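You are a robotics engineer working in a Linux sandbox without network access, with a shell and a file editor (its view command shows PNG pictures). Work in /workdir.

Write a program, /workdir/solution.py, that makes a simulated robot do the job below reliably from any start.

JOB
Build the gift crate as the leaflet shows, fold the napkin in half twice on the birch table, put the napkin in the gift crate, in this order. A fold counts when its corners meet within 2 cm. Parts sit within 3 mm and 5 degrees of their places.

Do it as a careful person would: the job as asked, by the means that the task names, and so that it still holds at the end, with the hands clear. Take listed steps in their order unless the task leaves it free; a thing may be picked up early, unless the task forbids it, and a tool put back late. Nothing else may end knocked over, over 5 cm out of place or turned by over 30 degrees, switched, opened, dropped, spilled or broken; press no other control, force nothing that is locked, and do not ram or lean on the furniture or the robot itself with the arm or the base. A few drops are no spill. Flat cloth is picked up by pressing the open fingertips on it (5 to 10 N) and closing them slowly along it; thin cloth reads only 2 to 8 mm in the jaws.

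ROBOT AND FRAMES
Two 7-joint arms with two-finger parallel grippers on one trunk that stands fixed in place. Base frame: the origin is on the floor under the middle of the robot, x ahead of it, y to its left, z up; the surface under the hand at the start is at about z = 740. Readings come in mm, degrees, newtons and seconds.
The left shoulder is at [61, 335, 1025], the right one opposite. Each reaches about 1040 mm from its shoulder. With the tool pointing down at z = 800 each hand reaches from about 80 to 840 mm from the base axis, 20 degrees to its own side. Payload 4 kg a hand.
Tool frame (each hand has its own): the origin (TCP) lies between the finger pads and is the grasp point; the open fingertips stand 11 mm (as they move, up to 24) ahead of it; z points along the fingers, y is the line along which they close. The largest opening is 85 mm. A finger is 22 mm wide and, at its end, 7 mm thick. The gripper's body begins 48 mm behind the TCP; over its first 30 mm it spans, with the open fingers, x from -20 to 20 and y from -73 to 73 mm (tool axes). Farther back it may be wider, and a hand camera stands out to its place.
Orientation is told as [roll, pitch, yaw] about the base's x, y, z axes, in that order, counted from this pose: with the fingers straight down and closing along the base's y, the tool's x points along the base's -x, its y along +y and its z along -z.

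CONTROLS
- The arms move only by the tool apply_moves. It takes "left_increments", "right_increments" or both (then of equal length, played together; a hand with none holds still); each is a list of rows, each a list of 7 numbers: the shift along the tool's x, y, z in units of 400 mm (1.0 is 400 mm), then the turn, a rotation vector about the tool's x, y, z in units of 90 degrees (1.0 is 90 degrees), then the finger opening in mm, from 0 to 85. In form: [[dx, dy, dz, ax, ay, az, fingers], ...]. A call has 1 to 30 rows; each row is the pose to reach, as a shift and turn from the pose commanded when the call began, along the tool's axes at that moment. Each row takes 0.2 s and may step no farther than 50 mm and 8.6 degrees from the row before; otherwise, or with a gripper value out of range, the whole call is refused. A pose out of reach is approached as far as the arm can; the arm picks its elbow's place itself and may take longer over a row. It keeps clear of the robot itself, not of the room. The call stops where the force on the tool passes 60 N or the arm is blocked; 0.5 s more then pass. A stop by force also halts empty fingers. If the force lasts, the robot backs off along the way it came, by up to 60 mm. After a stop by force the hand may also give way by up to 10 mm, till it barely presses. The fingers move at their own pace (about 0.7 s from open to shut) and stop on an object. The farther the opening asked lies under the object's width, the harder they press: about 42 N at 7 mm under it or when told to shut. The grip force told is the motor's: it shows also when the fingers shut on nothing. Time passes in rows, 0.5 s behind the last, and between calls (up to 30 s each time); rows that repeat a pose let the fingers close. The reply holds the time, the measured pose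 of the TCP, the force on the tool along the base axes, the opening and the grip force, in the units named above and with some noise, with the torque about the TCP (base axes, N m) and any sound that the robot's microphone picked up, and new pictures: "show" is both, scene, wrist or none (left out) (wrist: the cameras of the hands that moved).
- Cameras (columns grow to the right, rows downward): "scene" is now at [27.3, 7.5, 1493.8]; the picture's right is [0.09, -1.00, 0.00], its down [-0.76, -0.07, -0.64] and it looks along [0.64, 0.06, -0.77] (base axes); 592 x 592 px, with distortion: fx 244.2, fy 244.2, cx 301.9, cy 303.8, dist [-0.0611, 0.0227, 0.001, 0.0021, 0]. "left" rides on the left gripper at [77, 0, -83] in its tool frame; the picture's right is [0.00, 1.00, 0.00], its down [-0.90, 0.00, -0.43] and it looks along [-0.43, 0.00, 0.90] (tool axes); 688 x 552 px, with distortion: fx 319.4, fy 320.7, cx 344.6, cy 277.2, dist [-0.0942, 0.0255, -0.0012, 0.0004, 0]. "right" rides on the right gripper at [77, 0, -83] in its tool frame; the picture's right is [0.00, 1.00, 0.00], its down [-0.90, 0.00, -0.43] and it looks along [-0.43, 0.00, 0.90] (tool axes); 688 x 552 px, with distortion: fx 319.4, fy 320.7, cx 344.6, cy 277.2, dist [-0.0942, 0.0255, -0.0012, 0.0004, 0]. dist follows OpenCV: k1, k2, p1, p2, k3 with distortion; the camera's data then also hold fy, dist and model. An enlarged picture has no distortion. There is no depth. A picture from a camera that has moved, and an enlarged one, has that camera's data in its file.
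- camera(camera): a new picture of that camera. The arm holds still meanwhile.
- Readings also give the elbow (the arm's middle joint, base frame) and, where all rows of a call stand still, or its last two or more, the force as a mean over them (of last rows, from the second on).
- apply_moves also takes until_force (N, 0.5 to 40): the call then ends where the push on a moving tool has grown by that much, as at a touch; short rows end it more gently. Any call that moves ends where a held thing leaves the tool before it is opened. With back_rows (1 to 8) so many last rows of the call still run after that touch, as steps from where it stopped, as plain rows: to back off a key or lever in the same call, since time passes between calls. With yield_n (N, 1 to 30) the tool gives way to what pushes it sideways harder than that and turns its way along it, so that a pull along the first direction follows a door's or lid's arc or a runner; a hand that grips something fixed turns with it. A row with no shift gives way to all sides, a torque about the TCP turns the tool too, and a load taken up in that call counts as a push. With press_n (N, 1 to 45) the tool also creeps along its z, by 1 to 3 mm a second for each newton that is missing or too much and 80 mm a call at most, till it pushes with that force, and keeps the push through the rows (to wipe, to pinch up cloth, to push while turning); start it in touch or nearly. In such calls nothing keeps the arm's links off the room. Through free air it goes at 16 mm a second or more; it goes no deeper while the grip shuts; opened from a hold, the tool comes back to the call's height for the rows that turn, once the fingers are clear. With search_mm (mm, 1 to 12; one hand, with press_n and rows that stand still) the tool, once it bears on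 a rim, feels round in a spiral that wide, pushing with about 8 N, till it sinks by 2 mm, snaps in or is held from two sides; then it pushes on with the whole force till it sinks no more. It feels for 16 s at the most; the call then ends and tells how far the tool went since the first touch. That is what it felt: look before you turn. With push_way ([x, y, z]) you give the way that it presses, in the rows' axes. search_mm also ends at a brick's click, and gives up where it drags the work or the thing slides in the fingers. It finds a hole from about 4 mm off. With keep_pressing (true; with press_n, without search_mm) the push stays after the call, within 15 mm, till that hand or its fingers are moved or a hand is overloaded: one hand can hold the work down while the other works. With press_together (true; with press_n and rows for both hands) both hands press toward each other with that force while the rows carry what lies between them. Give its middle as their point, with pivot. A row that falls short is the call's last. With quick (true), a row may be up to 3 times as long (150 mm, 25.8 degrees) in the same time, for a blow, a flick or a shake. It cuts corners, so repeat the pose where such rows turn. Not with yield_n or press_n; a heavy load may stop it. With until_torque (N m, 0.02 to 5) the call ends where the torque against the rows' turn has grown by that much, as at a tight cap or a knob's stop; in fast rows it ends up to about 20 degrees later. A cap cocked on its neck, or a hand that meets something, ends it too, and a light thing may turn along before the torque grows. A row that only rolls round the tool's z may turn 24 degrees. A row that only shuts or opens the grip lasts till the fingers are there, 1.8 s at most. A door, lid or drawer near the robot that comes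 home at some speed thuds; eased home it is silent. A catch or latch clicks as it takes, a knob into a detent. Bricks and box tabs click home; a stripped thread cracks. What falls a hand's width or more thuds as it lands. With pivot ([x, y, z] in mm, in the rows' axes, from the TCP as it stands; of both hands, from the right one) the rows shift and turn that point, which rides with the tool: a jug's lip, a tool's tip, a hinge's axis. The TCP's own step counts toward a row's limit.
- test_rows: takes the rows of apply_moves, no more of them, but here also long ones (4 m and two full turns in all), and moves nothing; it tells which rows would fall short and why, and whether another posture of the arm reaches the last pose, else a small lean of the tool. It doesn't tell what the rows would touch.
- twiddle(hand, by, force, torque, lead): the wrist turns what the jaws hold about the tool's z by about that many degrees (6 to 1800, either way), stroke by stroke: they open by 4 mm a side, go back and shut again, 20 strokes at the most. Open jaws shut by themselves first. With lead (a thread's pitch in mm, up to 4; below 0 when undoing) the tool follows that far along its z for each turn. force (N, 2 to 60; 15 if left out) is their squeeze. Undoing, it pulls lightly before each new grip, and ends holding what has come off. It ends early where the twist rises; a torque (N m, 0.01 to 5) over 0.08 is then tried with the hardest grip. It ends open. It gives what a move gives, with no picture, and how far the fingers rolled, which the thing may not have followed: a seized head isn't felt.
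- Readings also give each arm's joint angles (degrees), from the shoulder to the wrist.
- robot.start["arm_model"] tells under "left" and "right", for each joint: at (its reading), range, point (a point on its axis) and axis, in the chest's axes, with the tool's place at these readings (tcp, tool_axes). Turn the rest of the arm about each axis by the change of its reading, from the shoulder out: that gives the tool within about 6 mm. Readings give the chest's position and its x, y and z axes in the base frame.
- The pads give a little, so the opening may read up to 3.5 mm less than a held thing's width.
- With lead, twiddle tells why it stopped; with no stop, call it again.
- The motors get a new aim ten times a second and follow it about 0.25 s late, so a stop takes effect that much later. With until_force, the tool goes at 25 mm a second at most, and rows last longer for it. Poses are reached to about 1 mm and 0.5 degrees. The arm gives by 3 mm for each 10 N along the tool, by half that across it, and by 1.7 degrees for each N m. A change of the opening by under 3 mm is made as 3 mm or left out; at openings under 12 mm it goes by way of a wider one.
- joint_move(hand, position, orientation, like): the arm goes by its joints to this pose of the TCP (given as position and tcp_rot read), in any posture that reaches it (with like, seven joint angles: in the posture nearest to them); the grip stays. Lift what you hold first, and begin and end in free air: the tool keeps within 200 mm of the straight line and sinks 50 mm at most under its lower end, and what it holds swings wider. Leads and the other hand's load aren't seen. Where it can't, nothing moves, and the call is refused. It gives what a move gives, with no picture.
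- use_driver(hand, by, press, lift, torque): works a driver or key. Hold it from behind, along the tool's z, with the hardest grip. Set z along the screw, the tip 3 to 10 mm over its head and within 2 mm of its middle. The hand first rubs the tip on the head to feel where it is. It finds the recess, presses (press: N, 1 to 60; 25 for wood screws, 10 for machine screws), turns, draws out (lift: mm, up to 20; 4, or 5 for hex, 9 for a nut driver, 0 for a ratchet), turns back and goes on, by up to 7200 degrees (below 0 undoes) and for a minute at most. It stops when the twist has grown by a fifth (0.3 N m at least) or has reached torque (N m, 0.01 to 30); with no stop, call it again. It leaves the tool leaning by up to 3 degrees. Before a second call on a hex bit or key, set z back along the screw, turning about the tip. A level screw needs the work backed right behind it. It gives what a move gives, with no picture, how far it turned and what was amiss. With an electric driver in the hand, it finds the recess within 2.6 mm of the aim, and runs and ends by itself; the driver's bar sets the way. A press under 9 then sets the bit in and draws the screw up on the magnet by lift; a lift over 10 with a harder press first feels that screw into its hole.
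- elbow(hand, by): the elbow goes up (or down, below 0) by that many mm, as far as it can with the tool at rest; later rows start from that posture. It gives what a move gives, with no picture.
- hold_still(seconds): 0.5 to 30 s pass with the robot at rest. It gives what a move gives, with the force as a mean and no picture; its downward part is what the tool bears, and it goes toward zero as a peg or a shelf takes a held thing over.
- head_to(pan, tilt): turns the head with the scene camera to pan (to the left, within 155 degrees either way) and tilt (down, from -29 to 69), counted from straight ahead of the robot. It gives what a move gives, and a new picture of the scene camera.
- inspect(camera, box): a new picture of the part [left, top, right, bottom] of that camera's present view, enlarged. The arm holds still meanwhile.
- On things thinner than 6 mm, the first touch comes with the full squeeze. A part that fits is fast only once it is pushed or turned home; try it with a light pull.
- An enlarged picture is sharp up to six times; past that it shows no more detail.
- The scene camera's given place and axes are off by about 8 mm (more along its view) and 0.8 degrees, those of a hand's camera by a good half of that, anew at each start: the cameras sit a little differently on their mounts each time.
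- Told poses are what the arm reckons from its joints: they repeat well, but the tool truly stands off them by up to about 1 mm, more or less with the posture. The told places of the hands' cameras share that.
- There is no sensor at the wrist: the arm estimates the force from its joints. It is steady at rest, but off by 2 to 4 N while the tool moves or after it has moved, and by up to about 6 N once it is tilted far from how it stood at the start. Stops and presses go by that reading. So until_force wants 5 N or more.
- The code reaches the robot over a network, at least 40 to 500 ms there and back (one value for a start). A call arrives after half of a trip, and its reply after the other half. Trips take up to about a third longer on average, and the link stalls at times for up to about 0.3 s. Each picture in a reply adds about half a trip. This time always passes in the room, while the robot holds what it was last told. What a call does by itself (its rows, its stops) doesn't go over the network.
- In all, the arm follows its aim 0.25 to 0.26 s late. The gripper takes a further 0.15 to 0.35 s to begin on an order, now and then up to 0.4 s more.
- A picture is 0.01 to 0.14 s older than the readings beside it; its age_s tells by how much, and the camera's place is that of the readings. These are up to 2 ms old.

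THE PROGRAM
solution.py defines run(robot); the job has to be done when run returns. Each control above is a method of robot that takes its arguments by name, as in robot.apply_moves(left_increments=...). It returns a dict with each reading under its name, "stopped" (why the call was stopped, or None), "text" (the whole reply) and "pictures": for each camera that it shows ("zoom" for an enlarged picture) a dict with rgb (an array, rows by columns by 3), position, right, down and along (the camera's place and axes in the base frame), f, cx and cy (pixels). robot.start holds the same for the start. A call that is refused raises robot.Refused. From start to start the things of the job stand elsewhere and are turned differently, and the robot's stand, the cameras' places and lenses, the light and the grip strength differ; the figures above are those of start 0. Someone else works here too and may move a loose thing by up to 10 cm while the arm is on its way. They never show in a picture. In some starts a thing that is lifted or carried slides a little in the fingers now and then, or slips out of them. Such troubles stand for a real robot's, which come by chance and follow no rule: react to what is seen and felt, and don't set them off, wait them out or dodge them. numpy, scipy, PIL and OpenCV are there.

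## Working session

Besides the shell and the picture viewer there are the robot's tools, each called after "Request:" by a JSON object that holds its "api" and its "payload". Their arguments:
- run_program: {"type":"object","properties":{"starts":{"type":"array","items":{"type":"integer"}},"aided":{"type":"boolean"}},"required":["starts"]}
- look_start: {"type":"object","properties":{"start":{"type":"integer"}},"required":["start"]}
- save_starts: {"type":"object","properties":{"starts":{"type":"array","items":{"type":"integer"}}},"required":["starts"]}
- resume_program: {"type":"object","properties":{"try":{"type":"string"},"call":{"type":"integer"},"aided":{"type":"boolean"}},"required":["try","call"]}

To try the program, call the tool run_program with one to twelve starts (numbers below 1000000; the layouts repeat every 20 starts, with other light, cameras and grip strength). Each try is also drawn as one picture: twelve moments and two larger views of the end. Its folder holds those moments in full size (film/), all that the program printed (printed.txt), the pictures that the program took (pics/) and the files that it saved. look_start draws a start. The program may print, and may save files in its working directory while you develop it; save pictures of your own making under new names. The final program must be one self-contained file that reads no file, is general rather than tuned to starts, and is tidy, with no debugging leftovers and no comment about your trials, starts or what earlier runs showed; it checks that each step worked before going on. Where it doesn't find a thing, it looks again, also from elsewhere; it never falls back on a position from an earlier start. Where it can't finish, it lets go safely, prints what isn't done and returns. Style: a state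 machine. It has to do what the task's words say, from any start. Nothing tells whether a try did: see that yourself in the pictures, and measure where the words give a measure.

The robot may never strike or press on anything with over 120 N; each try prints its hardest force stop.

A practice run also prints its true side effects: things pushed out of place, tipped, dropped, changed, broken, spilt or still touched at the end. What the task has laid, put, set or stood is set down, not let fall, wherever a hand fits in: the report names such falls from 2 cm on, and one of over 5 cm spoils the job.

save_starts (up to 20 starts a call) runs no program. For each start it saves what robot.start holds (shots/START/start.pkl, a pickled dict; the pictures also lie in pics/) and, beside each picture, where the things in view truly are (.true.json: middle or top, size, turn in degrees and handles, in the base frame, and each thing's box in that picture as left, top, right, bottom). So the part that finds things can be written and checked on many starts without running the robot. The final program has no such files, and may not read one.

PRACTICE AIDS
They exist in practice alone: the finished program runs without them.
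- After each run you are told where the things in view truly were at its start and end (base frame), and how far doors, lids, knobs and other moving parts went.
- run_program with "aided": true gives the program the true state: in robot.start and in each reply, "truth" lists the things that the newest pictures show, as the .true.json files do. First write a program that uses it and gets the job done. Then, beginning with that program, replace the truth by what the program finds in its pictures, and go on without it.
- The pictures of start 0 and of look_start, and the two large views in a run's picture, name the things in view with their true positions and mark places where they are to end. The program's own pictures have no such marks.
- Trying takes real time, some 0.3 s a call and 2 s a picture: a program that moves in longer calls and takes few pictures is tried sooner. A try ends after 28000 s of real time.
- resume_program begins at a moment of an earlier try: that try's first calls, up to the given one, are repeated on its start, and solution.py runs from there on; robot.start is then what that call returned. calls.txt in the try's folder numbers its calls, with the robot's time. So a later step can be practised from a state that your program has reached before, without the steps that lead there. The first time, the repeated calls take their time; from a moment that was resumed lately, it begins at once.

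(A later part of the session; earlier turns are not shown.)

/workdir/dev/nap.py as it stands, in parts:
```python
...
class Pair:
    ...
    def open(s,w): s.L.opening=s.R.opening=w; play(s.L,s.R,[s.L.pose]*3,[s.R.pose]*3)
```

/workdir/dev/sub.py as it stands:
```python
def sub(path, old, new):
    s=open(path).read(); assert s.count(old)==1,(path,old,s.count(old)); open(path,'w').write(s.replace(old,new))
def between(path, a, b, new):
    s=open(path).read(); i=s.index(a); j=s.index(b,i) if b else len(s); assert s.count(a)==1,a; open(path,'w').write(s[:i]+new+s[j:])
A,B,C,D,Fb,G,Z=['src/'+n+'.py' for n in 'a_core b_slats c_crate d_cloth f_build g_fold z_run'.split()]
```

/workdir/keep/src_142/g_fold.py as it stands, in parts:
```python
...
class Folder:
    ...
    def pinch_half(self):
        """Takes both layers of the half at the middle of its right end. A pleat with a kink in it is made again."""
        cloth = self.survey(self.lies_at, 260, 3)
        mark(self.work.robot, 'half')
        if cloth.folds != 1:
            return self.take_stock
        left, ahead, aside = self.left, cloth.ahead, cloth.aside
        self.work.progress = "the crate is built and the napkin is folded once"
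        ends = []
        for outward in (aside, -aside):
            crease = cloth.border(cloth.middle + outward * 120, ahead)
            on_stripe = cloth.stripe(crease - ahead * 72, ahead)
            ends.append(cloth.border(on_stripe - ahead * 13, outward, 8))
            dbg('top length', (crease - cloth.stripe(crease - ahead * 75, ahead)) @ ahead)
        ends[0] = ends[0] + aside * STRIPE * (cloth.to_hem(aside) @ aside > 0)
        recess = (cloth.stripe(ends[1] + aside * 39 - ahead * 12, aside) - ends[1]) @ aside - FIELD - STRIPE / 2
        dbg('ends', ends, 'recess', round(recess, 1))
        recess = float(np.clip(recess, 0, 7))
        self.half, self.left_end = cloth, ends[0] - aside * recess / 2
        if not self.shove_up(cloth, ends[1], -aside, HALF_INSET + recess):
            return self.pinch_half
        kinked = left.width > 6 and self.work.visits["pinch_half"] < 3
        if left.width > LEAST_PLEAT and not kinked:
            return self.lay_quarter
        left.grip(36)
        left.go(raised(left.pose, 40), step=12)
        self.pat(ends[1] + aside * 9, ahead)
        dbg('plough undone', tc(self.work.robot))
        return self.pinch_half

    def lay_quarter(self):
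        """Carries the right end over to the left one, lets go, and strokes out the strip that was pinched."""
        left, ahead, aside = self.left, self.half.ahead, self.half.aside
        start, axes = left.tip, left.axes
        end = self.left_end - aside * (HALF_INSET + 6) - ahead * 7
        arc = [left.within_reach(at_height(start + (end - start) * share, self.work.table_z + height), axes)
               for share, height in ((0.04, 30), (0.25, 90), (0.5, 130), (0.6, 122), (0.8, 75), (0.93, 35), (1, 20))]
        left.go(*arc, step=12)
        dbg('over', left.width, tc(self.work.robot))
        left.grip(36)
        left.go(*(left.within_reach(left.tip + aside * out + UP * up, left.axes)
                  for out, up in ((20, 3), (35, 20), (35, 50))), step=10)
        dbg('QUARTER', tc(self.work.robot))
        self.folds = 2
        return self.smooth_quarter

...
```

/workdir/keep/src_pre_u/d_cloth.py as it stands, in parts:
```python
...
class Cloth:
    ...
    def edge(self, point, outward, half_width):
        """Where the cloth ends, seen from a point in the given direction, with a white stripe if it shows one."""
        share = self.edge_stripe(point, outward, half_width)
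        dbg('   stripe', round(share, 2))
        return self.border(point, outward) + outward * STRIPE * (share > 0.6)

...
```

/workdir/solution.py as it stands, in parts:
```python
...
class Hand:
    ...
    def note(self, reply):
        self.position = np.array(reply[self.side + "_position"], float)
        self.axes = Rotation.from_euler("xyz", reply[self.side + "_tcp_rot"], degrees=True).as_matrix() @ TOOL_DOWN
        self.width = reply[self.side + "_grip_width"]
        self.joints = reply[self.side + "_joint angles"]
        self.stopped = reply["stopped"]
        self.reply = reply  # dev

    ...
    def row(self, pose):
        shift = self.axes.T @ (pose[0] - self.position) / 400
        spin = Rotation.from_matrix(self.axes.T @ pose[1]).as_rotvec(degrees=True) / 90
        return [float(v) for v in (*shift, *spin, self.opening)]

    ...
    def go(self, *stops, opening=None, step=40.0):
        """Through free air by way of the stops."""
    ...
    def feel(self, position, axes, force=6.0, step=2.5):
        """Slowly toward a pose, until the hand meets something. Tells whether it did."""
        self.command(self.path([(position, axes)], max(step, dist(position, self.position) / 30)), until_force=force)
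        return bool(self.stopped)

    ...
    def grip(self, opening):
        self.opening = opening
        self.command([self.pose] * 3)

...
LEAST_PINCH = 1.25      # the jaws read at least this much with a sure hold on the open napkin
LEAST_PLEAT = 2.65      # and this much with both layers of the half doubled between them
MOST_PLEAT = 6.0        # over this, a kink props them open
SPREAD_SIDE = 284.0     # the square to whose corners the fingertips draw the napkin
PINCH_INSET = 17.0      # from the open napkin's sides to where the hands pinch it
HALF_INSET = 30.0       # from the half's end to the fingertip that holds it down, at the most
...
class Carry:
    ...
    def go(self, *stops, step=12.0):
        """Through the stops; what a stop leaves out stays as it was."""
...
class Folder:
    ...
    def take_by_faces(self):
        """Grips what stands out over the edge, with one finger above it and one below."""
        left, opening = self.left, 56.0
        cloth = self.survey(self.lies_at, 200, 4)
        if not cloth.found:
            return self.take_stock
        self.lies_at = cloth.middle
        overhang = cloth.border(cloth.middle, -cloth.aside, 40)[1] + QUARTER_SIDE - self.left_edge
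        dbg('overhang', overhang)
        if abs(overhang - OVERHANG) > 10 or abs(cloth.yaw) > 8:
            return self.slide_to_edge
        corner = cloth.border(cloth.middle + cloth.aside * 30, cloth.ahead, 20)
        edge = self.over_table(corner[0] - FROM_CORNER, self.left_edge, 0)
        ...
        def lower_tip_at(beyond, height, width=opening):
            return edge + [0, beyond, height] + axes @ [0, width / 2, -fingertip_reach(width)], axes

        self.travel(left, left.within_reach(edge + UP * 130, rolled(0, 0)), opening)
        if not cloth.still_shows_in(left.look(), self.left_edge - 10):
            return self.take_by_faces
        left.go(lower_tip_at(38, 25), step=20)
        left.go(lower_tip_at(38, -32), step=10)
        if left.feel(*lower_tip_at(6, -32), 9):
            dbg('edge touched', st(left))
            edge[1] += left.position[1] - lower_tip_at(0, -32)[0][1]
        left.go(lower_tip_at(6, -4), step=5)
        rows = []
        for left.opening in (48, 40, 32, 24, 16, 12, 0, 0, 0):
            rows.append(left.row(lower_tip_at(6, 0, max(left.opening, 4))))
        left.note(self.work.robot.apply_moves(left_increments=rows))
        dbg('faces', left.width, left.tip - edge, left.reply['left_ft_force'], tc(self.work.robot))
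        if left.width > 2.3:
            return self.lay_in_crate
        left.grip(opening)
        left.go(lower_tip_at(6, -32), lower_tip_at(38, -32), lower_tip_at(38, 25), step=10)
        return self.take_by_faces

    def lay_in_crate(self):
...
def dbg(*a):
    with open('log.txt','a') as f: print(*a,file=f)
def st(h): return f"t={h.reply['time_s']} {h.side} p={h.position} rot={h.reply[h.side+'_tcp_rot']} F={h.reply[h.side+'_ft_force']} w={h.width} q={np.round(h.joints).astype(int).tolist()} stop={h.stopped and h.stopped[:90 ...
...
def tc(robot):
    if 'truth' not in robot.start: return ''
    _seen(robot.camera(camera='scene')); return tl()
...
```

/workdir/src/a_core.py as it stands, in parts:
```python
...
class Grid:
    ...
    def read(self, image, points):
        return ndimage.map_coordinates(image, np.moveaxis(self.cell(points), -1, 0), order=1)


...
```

```bash
cd /workdir && python3 - <<'F'
import glob,re,numpy as np
for pat in ('145','143','140'):
  print(pat)
  for f in sorted(glob.glob(f'runs/{pat}_*/log.txt')):
    L=open(f).read()
    if '- slide_to_edge' not in L: continue
    t=L[L.index('- slide_to_edge'):]
    C=np.array(eval(re.search(r'T(\[\[.*?\]\])',t).group(1)))
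    rec=re.findall(r'recess (\S+)',L)[-1]
    print(f[9:17],'rec',rec,'w',re.findall(r'plough (\d\S*)',L),'over',re.findall(r'\nover (\S*)',L),'c1-c0',C[1]-C[0],'c2-c0',C[2]-C[0],'c3-c0',C[3]-C[0])
F
```

```text
145
start443 rec 0.9 w ['2.5', '15.8', '2.2', '2.9'] over ['2.5'] c1-c0 [ 20 -36  24] c2-c0 [ 25 -21  30] c3-c0 [ 4 -1  0]
start445 rec 6.2 w ['3.2'] over ['2.9'] c1-c0 [ 8 17  2] c2-c0 [26 -2  6] c3-c0 [ 9 -4 -1]
start446 rec -4.7 w ['2.4', '2.8'] over ['2.8'] c1-c0 [ 0 11  0] c2-c0 [4 7 2] c3-c0 [ 1 -2 -1]
start447 rec 5.7 w ['3.5'] over ['1.9'] c1-c0 [ 1 14  1] c2-c0 [ 6 -4 11] c3-c0 [ 0 -8 -1]
start450 rec 1.8 w ['3.2'] over ['3.2'] c1-c0 [3 3 2] c2-c0 [  2 -10   4] c3-c0 [ 0 -4 -1]
start451 rec 3.2 w ['2.9'] over ['2.9'] c1-c0 [ 2 17 -1] c2-c0 [ 6  2 12] c3-c0 [ 3 -1 -1]
start453 rec 3.1 w ['2.0', '7.6', '6.4', '2.4', '2.0', '3.6'] over ['2.8'] c1-c0 [-1  1  2] c2-c0 [ 10 -10   4] c3-c0 [ 3 -1  0]
start454 rec -1.4 w ['2.4', '3.6'] over ['3.6'] c1-c0 [1 3 1] c2-c0 [  1 -10   3] c3-c0 [5 2 0]
start456 rec -2.9 w ['2.3', '7.6', '2.8'] over ['2.8'] c1-c0 [35 29 -7] c2-c0 [28  9 -1] c3-c0 [ 3  2 -7]
start459 rec -3.9 w ['1.9', '3.0'] over ['3.0'] c1-c0 [0 5 2] c2-c0 [  0 -10   7] c3-c0 [ 4  5 -1]
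start462 rec 4.0 w ['2.9'] over ['2.9'] c1-c0 [13  4  2] c2-c0 [ 17 -20  17] c3-c0 [ 1 -5 -1]
start466 rec 4.2 w ['2.9'] over ['2.9'] c1-c0 [12 10  2] c2-c0 [ 17 -17   5] c3-c0 [ 1 -7 -1]
143
start403 rec 5.3 w ['2.9'] over ['2.9'] c1-c0 [-6  1  0] c2-c0 [ -5 -13   7] c3-c0 [-2 -5 -1]
start404 rec 2.5 w ['3.3'] over ['3.3'] c1-c0 [-2 -2  0] c2-c0 [ -1 -12   2] c3-c0 [ 1 -5 -3]
start405 rec 3.4 w ['4.8'] over ['4.4'] c1-c0 [-1 -2  0] c2-c0 [  1 -13   5] c3-c0 [ 2 -5 -1]
start407 rec 0.6 w ['9.6', '2.4', '8.7'] over ['8.4'] c1-c0 [17 -2  1] c2-c0 [ -50 -199   -1] c3-c0 [ 2 -2 -1]
start408 rec 4.6 w ['3.6'] over ['3.6'] c1-c0 [-3  1  1] c2-c0 [ 1 -6  7] c3-c0 [-3  0 -1]
start409 rec 2.1 w ['3.7'] over ['3.7'] c1-c0 [0 8 1] c2-c0 [ 2 -1  3] c3-c0 [ 3 -3 -1]
start410 rec 1.1 w ['9.2', '4.8'] over ['2.5'] c1-c0 [2 3 1] c2-c0 [ 4 -5  7] c3-c0 [ 1 -5 -1]
start416 rec 4.1 w ['3.9'] over ['3.9'] c1-c0 [-7 -8  0] c2-c0 [ -3 -16   4] c3-c0 [-1 -9 -1]
start421 rec 1.3 w ['3.1'] over ['3.1'] c1-c0 [-4 -3  1] c2-c0 [ -1 -10   2] c3-c0 [ 1  0 -1]
start426 rec 5.2 w ['3.1'] over ['2.7'] c1-c0 [-3 -1  0] c2-c0 [ -1 -16   4] c3-c0 [-2 -9 -1]
start435 rec 5.6 w ['4.5'] over ['3.8'] c1-c0 [0 5 1] c2-c0 [ 5 -2  7] c3-c0 [-2 -2 -1]
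start439 rec 1.9 w ['9.9', '4.8'] over ['2.6'] c1-c0 [-2  2  0] c2-c0 [ 2 -5  3] c3-c0 [ 1 -3 -1]
140
start362 rec -2.0 w ['8.8', '8.3', '7.5', '7.5', '8.3', '7.5', '3.1'] over ['3.1'] c1-c0 [2 4 1] c2-c0 [ 6 -3  2] c3-c0 [ 1 -1 -1]
start363 rec 4.0 w ['4.8'] over ['2.6'] c1-c0 [1 3 1] c2-c0 [ 1 -7  2] c3-c0 [ 5 -5 -2]
start364 rec 1.4 w ['3.2'] over ['3.2'] c1-c0 [-3 -2  0] c2-c0 [ -2 -13  -1] c3-c0 [ 2 -5 -3]
start365 rec 2.4 w ['3.6'] over ['3.6'] c1-c0 [-3  0  1] c2-c0 [ -2 -12   6] c3-c0 [ 0 -6 -1]
start366 rec 1.8 w ['9.7', '3.2'] over ['2.3'] c1-c0 [-3  4  1] c2-c0 [-3 -2  3] c3-c0 [-2 -5  0]
start367 rec 6.6 w ['4.8'] over ['2.4'] c1-c0 [-7  0  1] c2-c0 [-6 -5  3] c3-c0 [-2 -4  0]
start368 rec 1.3 w ['3.2'] over ['3.2'] c1-c0 [-1  2  1] c2-c0 [-2 -5  4] c3-c0 [-1  0 -1]
start369 rec 2.9 w ['4.1'] over ['4.1'] c1-c0 [-5 -2  1] c2-c0 [-4 -9  5] c3-c0 [-3 -2 -1]
start370 rec 0.7 w ['3.5'] over ['3.5'] c1-c0 [-6 -2  0] c2-c0 [ -7 -11   5] c3-c0 [ 0 -2 -1]
start376 rec -0.2 w ['4.6'] over ['3.4'] c1-c0 [-3 -3  0] c2-c0 [ -3 -12   0] c3-c0 [ 0 -2 -2]
start378 rec 3.5 w ['2.8'] over ['2.8'] c1-c0 [4 5 1] c2-c0 [12 -4  6] c3-c0 [1 5 0]
```

```bash
cd /workdir && cp keep/src_142/g_fold.py src/g_fold.py && python3 - <<'F'
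import glob,re,numpy as np
Q=[];E=[];names=[]
for pat in ('134','136','138','140','143'):
  for f in sorted(glob.glob(f'runs/{pat}_*/log.txt')):
    L=open(f).read()
    m=re.search(r'END T(\[\[.*?\]\])',L)
    if not m: continue
    C=np.array(eval(m.group(1)),float)
    yaw=float(re.findall(r'\nIN .*\] (\S+)',L)[-1]); yaw=(yaw+45)%90-45
    a=np.radians(yaw-90); R=np.array([[np.cos(a),-np.sin(a),0],[np.sin(a),np.cos(a),0],[0,0,1]])
    C=(C-C[0])@R
    t=L[L.index('- slide_to_edge'):]
    q=np.array(eval(re.search(r'T(\[\[.*?\]\])',t).group(1)),float); q-=q[0]
    if np.abs(C).max()>40: continue
    print(f[5:17],'Q',q[1:].round().astype(int).tolist(),'E',C[1:].round().astype(int).tolist(),round(max(np.linalg.norm(a-b) for a in C for b in C)))
    if pat in('138','140','143'): Q.append(q);E.append(C)
Q=np.array(Q);E=np.array(E)
print(Q.mean(0).round(1),Q.std(0).round(1)); print(E.mean(0).round(1),E.std(0).round(1))
def allp(X): return np.linalg.norm(X[:,:,None]-X[:,None],axis=-1).max((1,2))
for dx in (-4,-2,0,2,4):
  print(dx,end=': ')
  for dy in (-2,0,2,4,6):
    s=np.zeros((4,3)); s[1:3]=[dx,dy,0]
    a=allp(E+s); b=allp(Q+s); print(f'dy{dy} E {a.mean():.1f}/{np.sort(a)[-3:].round()} Q {b.mean():.1f}/{b.max():.0f}',end=' | ')
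  print()
F
```

```text
134_start281 Q [[-2, 3, 1], [1, -6, 5], [1, -4, -1]] E [[2, -4, 1], [13, -4, 5], [8, -1, -1]] 15
134_start283 Q [[4, 5, 1], [14, -4, 9], [-2, -3, -1]] E [[-1, 3, 1], [8, 13, 15], [4, -1, -1]] 22
134_start284 Q [[0, 0, 1], [0, -10, 4], [3, -7, -2]] E [[5, -3, 0], [17, -5, 4], [10, 3, -2]] 18
134_start285 Q [[-3, 2, 1], [-5, -7, 4], [4, -5, -2]] E [[1, -5, 0], [14, -10, 3], [7, 1, -2]] 18
134_start286 Q [[-3, 6, 1], [-3, -3, 5], [1, 1, -1]] E [[-1, -4, 1], [10, -7, 4], [5, 1, -1]] 13
134_start288 Q [[-4, 9, 0], [-3, 2, 4], [-1, -2, 0]] E [[-2, -6, 1], [6, -9, 4], [7, -4, 0]] 12
134_start289 Q [[1, 9, 1], [3, 1, 5], [2, -3, -1]] E [[-4, -1, 1], [7, 2, 3], [6, 1, -1]] 11
134_start290 Q [[-3, 10, 0], [-3, 0, 2], [2, -3, -1]] E [[-2, -4, 0], [8, -8, 7], [38, 34, 0]] 56
134_start291 Q [[0, 8, 1], [1, -2, 7], [0, 2, -1]] E [[-5, 0, 2], [5, 3, 2], [2, -2, 0]] 10
136_start287 Q [[-2, 7, 1], [3, -1, 5], [-3, -2, -1]] E [[3, 7, 0], [11, 0, 6], [0, -5, -1]] 14
136_start294 Q [[-6, 8, 0], [-5, -3, 1], [2, -2, -1]] E [[-1, 6, 1], [-1, -5, 1], [3, -4, -1]] 11
136_start299 Q [[1, 12, 1], [8, 6, 4], [2, -3, 0]] E [[1, 13, 1], [10, 7, 6], [1, -6, 0]] 19
136_start300 Q [[3, 6, 1], [0, -5, 4], [2, 3, 0]] E [[7, 6, 1], [6, -7, 8], [0, -1, -1]] 14
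136_start302 Q [[-3, 6, 1], [-1, -2, 5], [0, -3, -1]] E [[2, 8, 1], [6, -1, 5], [3, -3, -1]] 11
136_start303 Q [[0, 10, 1], [0, -2, 5], [1, -1, -1]] E [[2, 11, 0], [5, -2, 4], [1, -2, -1]] 13
138_start316 Q [[-2, 6, 0], [2, -9, 5], [-2, -7, 0]] E [[5, 7, 1], [8, -8, 5], [1, -10, -1]] 17
138_start317 Q [[1, 12, 1], [4, 6, 2], [1, -2, -1]] E [[10, 15, -2], [13, 9, 0], [2, -4, -2]] 20
138_start319 Q [[-5, 14, 0], [-4, 6, 2], [2, 3, 0]] E [[1, 14, -1], [3, 8, 2], [1, 0, -1]] 14
138_start320 Q [[-4, 8, 2], [-4, -1, 5], [1, -2, -1]] E [[2, 11, 2], [3, 1, 6], [-5, -13, 0]] 25
138_start321 Q [[-2, 4, 1], [-2, -5, 6], [4, -3, -1]] E [[5, 7, 1], [5, -1, 6], [4, -4, -1]] 11
138_start323 Q [[-7, 7, 0], [-8, 0, 3], [-4, -3, -1]] E [[0, 9, 1], [-2, 3, 4], [-4, -5, -1]] 14
138_start332 Q [[-5, 4, 0], [-5, -5, 4], [1, -3, -1]] E [[1, 4, 1], [2, -5, 5], [2, -4, -1]] 10
138_start333 Q [[1, 9, 1], [0, -1, 2], [1, -2, -1]] E [[9, 11, 1], [9, 1, 2], [3, -4, -1]] 16
138_start335 Q [[-1, 5, 1], [-1, -6, 5], [1, -3, -1]] E [[3, 4, 1], [4, -6, 6], [1, -5, -1]] 11
140_start362 Q [[2, 4, 1], [6, -3, 2], [1, -1, -1]] E [[4, 2, 1], [11, -3, 4], [3, -4, -1]] 12
140_start363 Q [[1, 3, 1], [1, -7, 2], [5, -5, -2]] E [[6, 5, -1], [9, -5, -2], [3, -6, -9]] 14
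140_start364 Q [[-3, -2, 0], [-2, -13, -1], [2, -5, -3]] E [[2, 0, 1], [3, -12, 0], [-5, -14, -4]] 16
140_start365 Q [[-3, 0, 1], [-2, -12, 6], [0, -6, -1]] E [[6, 1, 1], [8, -10, 5], [1, -6, -1]] 14
140_start366 Q [[-3, 4, 1], [-3, -2, 3], [-2, -5, 0]] E [[6, 6, 1], [7, 0, 3], [1, -8, 0]] 16
140_start367 Q [[-7, 0, 1], [-6, -5, 3], [-2, -4, 0]] E [[1, 2, 1], [1, -4, 4], [-4, -8, 0]] 11
140_start368 Q [[-1, 2, 1], [-2, -5, 4], [-1, 0, -1]] E [[2, 2, 1], [2, -6, 7], [-3, -2, 0]] 10
140_start369 Q [[-5, -2, 1], [-4, -9, 5], [-3, -2, -1]] E [[1, -1, 1], [1, -9, 2], [-3, -5, -1]] 9
140_start370 Q [[-6, -2, 0], [-7, -11, 5], [0, -2, -1]] E [[3, -1, 1], [4, -9, 6], [1, -5, -1]] 11
140_start376 Q [[-3, -3, 0], [-3, -12, 0], [0, -2, -2]] E [[8, 0, 0], [7, -9, 2], [1, -3, -2]] 11
140_start378 Q [[4, 5, 1], [12, -4, 6], [1, 5, 0]] E [[5, 4, 1], [14, -3, 4], [0, 3, 0]] 16
143_start403 Q [[-6, 1, 0], [-5, -13, 7], [-2, -5, -1]] E [[-2, 1, 1], [2, -13, 9], [-4, -8, -2]] 17
143_start404 Q [[-2, -2, 0], [-1, -12, 2], [1, -5, -3]] E [[3, -1, 1], [5, -12, 1], [2, -7, -3]] 13
143_start405 Q [[-1, -2, 0], [1, -13, 5], [2, -5, -1]] E [[8, 0, 1], [10, -11, 4], [4, -6, -2]] 15
143_start408 Q [[-3, 1, 1], [1, -6, 7], [-3, 0, -1]] E [[3, 2, 0], [5, -4, 8], [-6, -1, -1]] 15
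143_start409 Q [[0, 8, 1], [2, -1, 3], [3, -3, -1]] E [[4, 8, 1], [8, -1, 2], [3, -4, -1]] 12
143_start410 Q [[2, 3, 1], [4, -5, 7], [1, -5, -1]] E [[7, 5, 1], [11, -4, 8], [4, -6, -1]] 14
143_start416 Q [[-7, -8, 0], [-3, -16, 4], [-1, -9, -1]] E [[-1, -7, 1], [3, -15, 6], [-1, -10, -1]] 17
143_start421 Q [[-4, -3, 1], [-1, -10, 2], [1, 0, -1]] E [[6, 0, 2], [10, -6, 3], [1, -3, -1]] 12
143_start426 Q [[-3, -1, 0], [-1, -16, 4], [-2, -9, -1]] E [[2, -2, 1], [3, -18, 8], [0, -11, -2]] 20
143_start435 Q [[0, 5, 1], [5, -2, 7], [-2, -2, -1]] E [[3, 7, 0], [9, -1, 7], [0, -4, -1]] 13
143_start439 Q [[-2, 2, 0], [2, -5, 3], [1, -3, -1]] E [[5, 2, 1], [9, -4, 2], [4, -5, -1]] 10
[[ 0.   0.   0. ]
 [-2.4  2.6  0.6]
 [-0.8 -6.4  3.9]
 [ 0.2 -3.1 -1. ]] [[0.  0.  0. ]
 [2.8 4.7 0.5]
 [4.1 5.6 2. ]
 [2.1 2.9 0.7]]
[[ 0.   0.   0. ]
 [ 3.8  3.8  0.7]
 [ 6.  -5.   4.2]
 [ 0.2 -5.5 -1.4]] [[0.  0.  0. ]
 [2.8 4.8 0.8]
 [3.9 6.1 2.6]
 [2.9 3.5 1.6]]
-4: dy-2 E 13.1/[18. 22. 22.] Q 13.4/20 | dy0 E 13.1/[19. 20. 24.] Q 13.0/18 | dy2 E 13.7/[19. 21. 26.] Q 13.0/18 | dy4 E 14.7/[21. 23. 28.] Q 13.5/20 | dy6 E 16.2/[23. 25. 30.] Q 14.5/22 | 
-2: dy-2 E 13.5/[18. 22. 22.] Q 12.8/19 | dy0 E 13.4/[19. 20. 24.] Q 12.3/17 | dy2 E 13.9/[19. 21. 26.] Q 12.3/17 | dy4 E 14.8/[21. 23. 28.] Q 12.9/19 | dy6 E 16.3/[23. 25. 30.] Q 13.8/21 | 
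0: dy-2 E 14.1/[18. 22. 23.] Q 12.4/19 | dy0 E 14.1/[20. 20. 25.] Q 12.0/17 | dy2 E 14.4/[19. 22. 27.] Q 11.9/17 | dy4 E 15.3/[21. 24. 29.] Q 12.5/19 | dy6 E 16.7/[23. 26. 30.] Q 13.5/21 | 
2: dy-2 E 14.9/[19. 22. 23.] Q 12.4/18 | dy0 E 15.0/[20. 21. 25.] Q 11.9/17 | dy2 E 15.3/[20. 23. 27.] Q 11.8/16 | dy4 E 16.0/[22. 25. 29.] Q 12.4/18 | dy6 E 17.3/[23. 26. 31.] Q 13.4/20 | 
4: dy-2 E 16.1/[21. 23. 24.] Q 12.7/20 | dy0 E 16.0/[21. 22. 26.] Q 12.2/18 | dy2 E 16.4/[20. 24. 28.] Q 12.1/18 | dy4 E 17.0/[22. 25. 30.] Q 12.6/19 | dy6 E 18.2/[24. 27. 32.] Q 13.6/20 | 
```

```bash
cd /workdir && python3 - <<'F'
import glob,re,numpy as np
Q=[];E=[]
for pat in ('140','143'):
  for f in sorted(glob.glob(f'runs/{pat}_*/log.txt')):
    L=open(f).read()
    m=re.search(r'END T(\[\[.*?\]\])',L)
    if not m: continue
    C=np.array(eval(m.group(1)),float)
    yaw=float(re.findall(r'\nIN .*\] (\S+)',L)[-1]); yaw=(yaw+45)%90-45
    a=np.radians(yaw-90); R=np.array([[np.cos(a),-np.sin(a),0],[np.sin(a),np.cos(a),0],[0,0,1]])
    C=(C-C[0])@R
    t=L[L.index('- slide_to_edge'):]
    q=np.array(eval(re.search(r'T(\[\[.*?\]\])',t).group(1)),float); q-=q[0]
    Q.append(q);E.append(C)
Q=np.array(Q);E=np.array(E)
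def allp(X): return np.linalg.norm(X[:,:,None]-X[:,None],axis=-1).max((1,2))
for dx in (-4,-2,0):
  print(dx,end=': ')
  for dy in (0,1,2,3,4):
    s=np.zeros((4,3)); s[1:3]=[dx,dy,0]
    a=allp(E+s); b=allp(Q+s); print(f'dy{dy} E {a.mean():.1f}/{np.sort(a)[-3:].round()} Q {b.mean():.1f}/{b.max():.0f}',end=' | ')
  print()
F
```

```text
-4: dy0 E 12.3/[16. 17. 20.] Q 12.7/18 | dy1 E 12.2/[16. 17. 19.] Q 12.4/17 | dy2 E 12.4/[17. 17. 18.] Q 12.2/16 | dy3 E 12.7/[17. 17. 18.] Q 12.2/16 | dy4 E 13.1/[18. 18. 19.] Q 12.3/17 | 
-2: dy0 E 12.7/[16. 17. 20.] Q 12.1/17 | dy1 E 12.6/[16. 17. 19.] Q 11.8/16 | dy2 E 12.7/[17. 17. 18.] Q 11.6/16 | dy3 E 12.9/[17. 18. 18.] Q 11.6/16 | dy4 E 13.2/[18. 19. 19.] Q 11.7/16 | 
0: dy0 E 13.5/[17. 17. 20.] Q 11.8/17 | dy1 E 13.4/[17. 17. 19.] Q 11.5/16 | dy2 E 13.3/[17. 18. 18.] Q 11.3/16 | dy3 E 13.4/[17. 18. 18.] Q 11.3/16 | dy4 E 13.8/[18. 19. 19.] Q 11.4/16 | 
```

```bash
cd /workdir && grep -n "def feel" -A16 src/a_core.py; grep -n "def go(" -A14 src/a_core.py; grep -n "def command_all" -A28 src/a_core.py; sed -n 1,40p src/a_core.py
```

```text
302:    def feel(self, position, axes, force=6.0, step=2.5):
303-        """Slowly toward a pose, until the hand meets something. Tells whether it did."""
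304-        self.command(self.path([(position, axes)], max(step, dist(position, self.position) / 30)), until_force=force)
305-        return bool(self.stopped)
306-
307-    def settle(self, position, axes):
308-        """Small corrections until the pose is met closely."""
309-        for _ in range(4):
310-            off = np.degrees(Rotation.from_matrix(self.axes.T @ axes).magnitude())
311-            if dist(self.position[:2], position[:2]) + 1.8 * off < 0.7 and abs(self.position[2] - position[2]) < 1.5:
312-                break
313-            self.go((position, axes))
314-
315-    def rise(self, z, step=40.0):
316-        if self.position[2] < z - 3:
317-            self.go((at_height(self.position, z), self.axes), step=step)
318-
289:    def go(self, *stops, opening=None, step=40.0):
290-        """Through free air by way of the stops."""
291-        if opening is not None:
292-            self.opening = opening
293-        poses = [self.passable(*pose) for pose in self.path(stops, step)]
294-        while poses:
295-            chunk, poses = poses[:14], poses[14:]
296-            self.command(self.path(chunk, 49.0, 8.5)[:30])
297-            if self.stopped:
298-                raise Interrupted(self.stopped)
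299-            if dist(self.position, chunk[-1][0]) > 12 or dist(self.axes, chunk[-1][1]) > 0.15:
300-                raise Interrupted("the arm fell short")
301-
302-    def feel(self, position, axes, force=6.0, step=2.5):
303-        """Slowly toward a pose, until the hand meets something. Tells whether it did."""
343:def command_all(poses, **options):
344-    """Plays the poses of one or both hands, given by hand, in one call."""
345-    robot = next(iter(poses)).robot
346-    reply = robot.apply_moves(**{hand.side + "_increments": [hand.row(pose) for pose in own]
347-                                 for hand, own in poses.items()}, **options)
348-    for hand in poses:
349-        hand.note(reply)
350-    return reply["stopped"]
351-
352-
353-def go_together(hands, stops, step):
354-    """Moves the hands in step; each stop holds a pose for each of them."""
355-    stops = list(stops)
356-    while stops:
357-        poses, last = {hand: [] for hand in hands}, [hand.pose for hand in hands]
358-        while stops:
359-            ways = [hand.way(start, end) for hand, start, end in zip(hands, last, stops[0])]
360-            count = int(np.ceil(max(max(dist(start[0], end[0]) / step, angle / 7, 0.1)
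361-                                    for start, end, (_, angle) in zip(last, stops[0], ways))))
362-            shares = np.linspace(0, 1, count + 1)[1:31 - len(poses[hands[0]])]
363-            for hand, (pose_at, _) in zip(hands, ways):
364-                poses[hand] += [pose_at(share) for share in shares]
365-            if len(shares) < count:
366-                break
367-            last = stops.pop(0)
368-        if command_all(poses):
369-            raise Interrupted(hands[0].stopped)
370-        if any(dist(hand.position, poses[hand][-1][0]) > 12 for hand in hands):
371-            raise Interrupted("an arm fell short")
"""Builds the gift crate, folds the napkin twice on the table and lays it in the crate.

The job is a state machine: each state is a method of Builder or Folder, does one step, checks it,
and returns the state that follows. The right hand threads the ten slats onto the crate's pegs. Then
the napkin is drawn out of its tray and spread, both hands fold it once, and the left one folds it
again and lays it in the crate. All that is known of where things lie comes from the hands' cameras.

Lengths are in mm and angles in degrees, in the base frame unless said otherwise.
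"""
import collections
import itertools

import cv2
import numpy as np
from scipy import ndimage, optimize, stats
from scipy.spatial.transform import Rotation

UP = np.array([0.0, 0.0, 1.0])
TOOL_DOWN = np.diag([-1.0, 1.0, -1.0])
BIRCH_TINTS = np.array([0.13, -0.26])


class Trouble(Exception):
    """The job cannot be carried on."""


class Interrupted(Exception):
    """A move through free air was stopped: the hand met something or lost what it held."""


# ---------------------------------------------------------------- geometry

def unit(v):
    v = np.asarray(v, float)
    return v / np.linalg.norm(v, axis=-1, keepdims=True)


def dist(a, b):
    return float(np.linalg.norm(np.asarray(a, float) - np.asarray(b, float)))
```

```bash
cd /workdir && python3 - <<'F'
exec(open('dev/sub.py').read())
sub(G,'''        kinked = left.width > 6 and self.work.visits["pinch_half"] < 3
        if left.width > LEAST_PLEAT and not kinked:
''','''        last_try = self.work.visits["pinch_half"] == MOST_TRIES
        if left.width > LEAST_PLEAT and (left.width < MOST_PLEAT or last_try):
''')
sub(G,'''LEAST_PLEAT = 2.65      # and this much with both layers of the half doubled between them
''','''LEAST_PLEAT = 2.65      # and this much with both layers of the half doubled between them
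MOST_PLEAT = 6.0        # over this, a kink props them open, and a layer may slip out
''')
sub(G,'''aside * (HALF_INSET + 6) - ahead * 7''','''aside * (HALF_INSET + 4) - ahead * 9''')
sub(G,'''        if left.feel(*lower_tip_at(6, -32), 9):
            dbg('edge touched', st(left))
            edge[1] += left.position[1] - lower_tip_at(0, -32)[0][1]
        left.go(lower_tip_at(6, -4), step=5)
        rows = []
        for left.opening in (48, 40, 32, 24, 16, 12, 0, 0, 0):
            rows.append(left.row(lower_tip_at(6, 0, max(left.opening, 4))))
        left.note(self.work.robot.apply_moves(left_increments=rows))
        dbg('faces', left.width, left.tip - edge, left.reply['left_ft_force'], tc(self.work.robot))
        if left.width > 2.3:
            return self.lay_in_crate
        left.grip(opening)
        left.go(lower_tip_at(6, -32), lower_tip_at(38, -32), lower_tip_at(38, 25), step=10)
        return self.take_by_faces
''','''        if left.feel(*lower_tip_at(6, -32), 9) or left.feel(*lower_tip_at(6, -4), 12, 5):
            dbg('edge touched', st(left))
            self.left_edge += 6
        else:
            rows = []
            for left.opening in (48, 40, 32, 24, 16, 12, 0, 0, 0):
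                rows.append(left.row(lower_tip_at(6, 0, max(left.opening, 4))))
            left.note(self.work.robot.apply_moves(left_increments=rows))
            dbg('faces', left.width, left.tip - edge, left.reply['left_ft_force'], tc(self.work.robot))
            if left.width > 2.3:
                return self.lay_in_crate
            left.grip(opening)
        left.go(lower_tip_at(38, -32), lower_tip_at(38, 25), step=10)
        return self.take_by_faces
''')
sub(G,'''        """Grips what stands out over the edge, with one finger above it and one below."""''',
'''        """Grips what stands out over the edge, with one finger above it and one below.

        Where that one meets the table, the edge lies farther out than it was seen.
        """''')
sub(Z,'''> 8:''','''> MOST_TRIES:''')
sub(A,'''BIRCH_TINTS = np.array([0.13, -0.26])
''','''BIRCH_TINTS = np.array([0.13, -0.26])
MOST_TRIES = 8      # of one state, while the job gets no farther
''')
F
grep -n "note_progress\|visits" src/*.py
n=$(grep -n "^LAYOUTS" runs/139_start347/solution.py | cut -d: -f1); tail -n +$n runs/139_start347/solution.py | grep -v "^ORDER" > dev/e76.py; echo "ORDER=list(range(20)); VARS=[{}]" >> dev/e76.py; bash dev/mk e76
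```

```text
src/f_build.py:183:        tries = self.work.visits["inspect_slat"]
src/f_build.py:389:        work.note_progress(f"{self.step} of {len(LEAFLET)} slats are in place")
src/g_fold.py:296:        crest = self.tray.middle - ahead * 68 + aside * (14, -30, 55)[(self.work.visits["draw_out"] - 1) % 3]
src/g_fold.py:398:        last_try = self.work.visits["pinch_half"] == MOST_TRIES
src/z_run.py:14:        self.visits = collections.Counter()
src/z_run.py:16:    def note_progress(self, text):
src/z_run.py:18:        self.visits.clear()
src/z_run.py:119:            work.visits[state.__name__] += 1
src/z_run.py:120:            if work.visits[state.__name__] > 8:
Traceback (most recent call last):
  File "<stdin>", line 46, in <module>
  File "<string>", line 2, in sub
AssertionError: ('src/z_run.py', '> 8:', 2)
```

```bash
cd /workdir && python3 - <<'F'
exec(open('dev/sub.py').read())
sub(Z,'''state.__name__] > 8:''','''state.__name__] > MOST_TRIES:''')
sub(A,'''BIRCH_TINTS = np.array([0.13, -0.26])
''','''BIRCH_TINTS = np.array([0.13, -0.26])
MOST_TRIES = 8      # of one state, while the job gets no farther
''')
F
diff -r keep/src_142 src; bash dev/mk e76
```

```text
diff -r keep/src_142/a_core.py src/a_core.py
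20a21
> MOST_TRIES = 8      # of one state, while the job gets no farther
diff -r keep/src_142/g_fold.py src/g_fold.py
7a8
> MOST_PLEAT = 6.0        # over this, a kink props them open, and a layer may slip out
397,398c398,399
<         kinked = left.width > 6 and self.work.visits["pinch_half"] < 3
<         if left.width > LEAST_PLEAT and not kinked:
---
>         last_try = self.work.visits["pinch_half"] == MOST_TRIES
>         if left.width > LEAST_PLEAT and (left.width < MOST_PLEAT or last_try):
410c411
<         end = self.left_end - aside * (HALF_INSET + 6) - ahead * 7
---
>         end = self.left_end - aside * (HALF_INSET + 4) - ahead * 9
459c460,463
<         """Grips what stands out over the edge, with one finger above it and one below."""
---
>         """Grips what stands out over the edge, with one finger above it and one below.
> 
>         Where that one meets the table, the edge lies farther out than it was seen.
>         """
481c485
<         if left.feel(*lower_tip_at(6, -32), 9):
---
>         if left.feel(*lower_tip_at(6, -32), 9) or left.feel(*lower_tip_at(6, -4), 12, 5):
483,493c487,497
<             edge[1] += left.position[1] - lower_tip_at(0, -32)[0][1]
<         left.go(lower_tip_at(6, -4), step=5)
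<         rows = []
<         for left.opening in (48, 40, 32, 24, 16, 12, 0, 0, 0):
<             rows.append(left.row(lower_tip_at(6, 0, max(left.opening, 4))))
<         left.note(self.work.robot.apply_moves(left_increments=rows))
<         dbg('faces', left.width, left.tip - edge, left.reply['left_ft_force'], tc(self.work.robot))
<         if left.width > 2.3:
<             return self.lay_in_crate
<         left.grip(opening)
<         left.go(lower_tip_at(6, -32), lower_tip_at(38, -32), lower_tip_at(38, 25), step=10)
---
>             self.left_edge += 6
>         else:
>             rows = []
>             for left.opening in (48, 40, 32, 24, 16, 12, 0, 0, 0):
>                 rows.append(left.row(lower_tip_at(6, 0, max(left.opening, 4))))
>             left.note(self.work.robot.apply_moves(left_increments=rows))
>             dbg('faces', left.width, left.tip - edge, left.reply['left_ft_force'], tc(self.work.robot))
>             if left.width > 2.3:
>                 return self.lay_in_crate
>             left.grip(opening)
>         left.go(lower_tip_at(38, -32), lower_tip_at(38, 25), step=10)
diff -r keep/src_142/z_run.py src/z_run.py
120c120
<             if work.visits[state.__name__] > 8:
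---
>             if work.visits[state.__name__] > MOST_TRIES:
```

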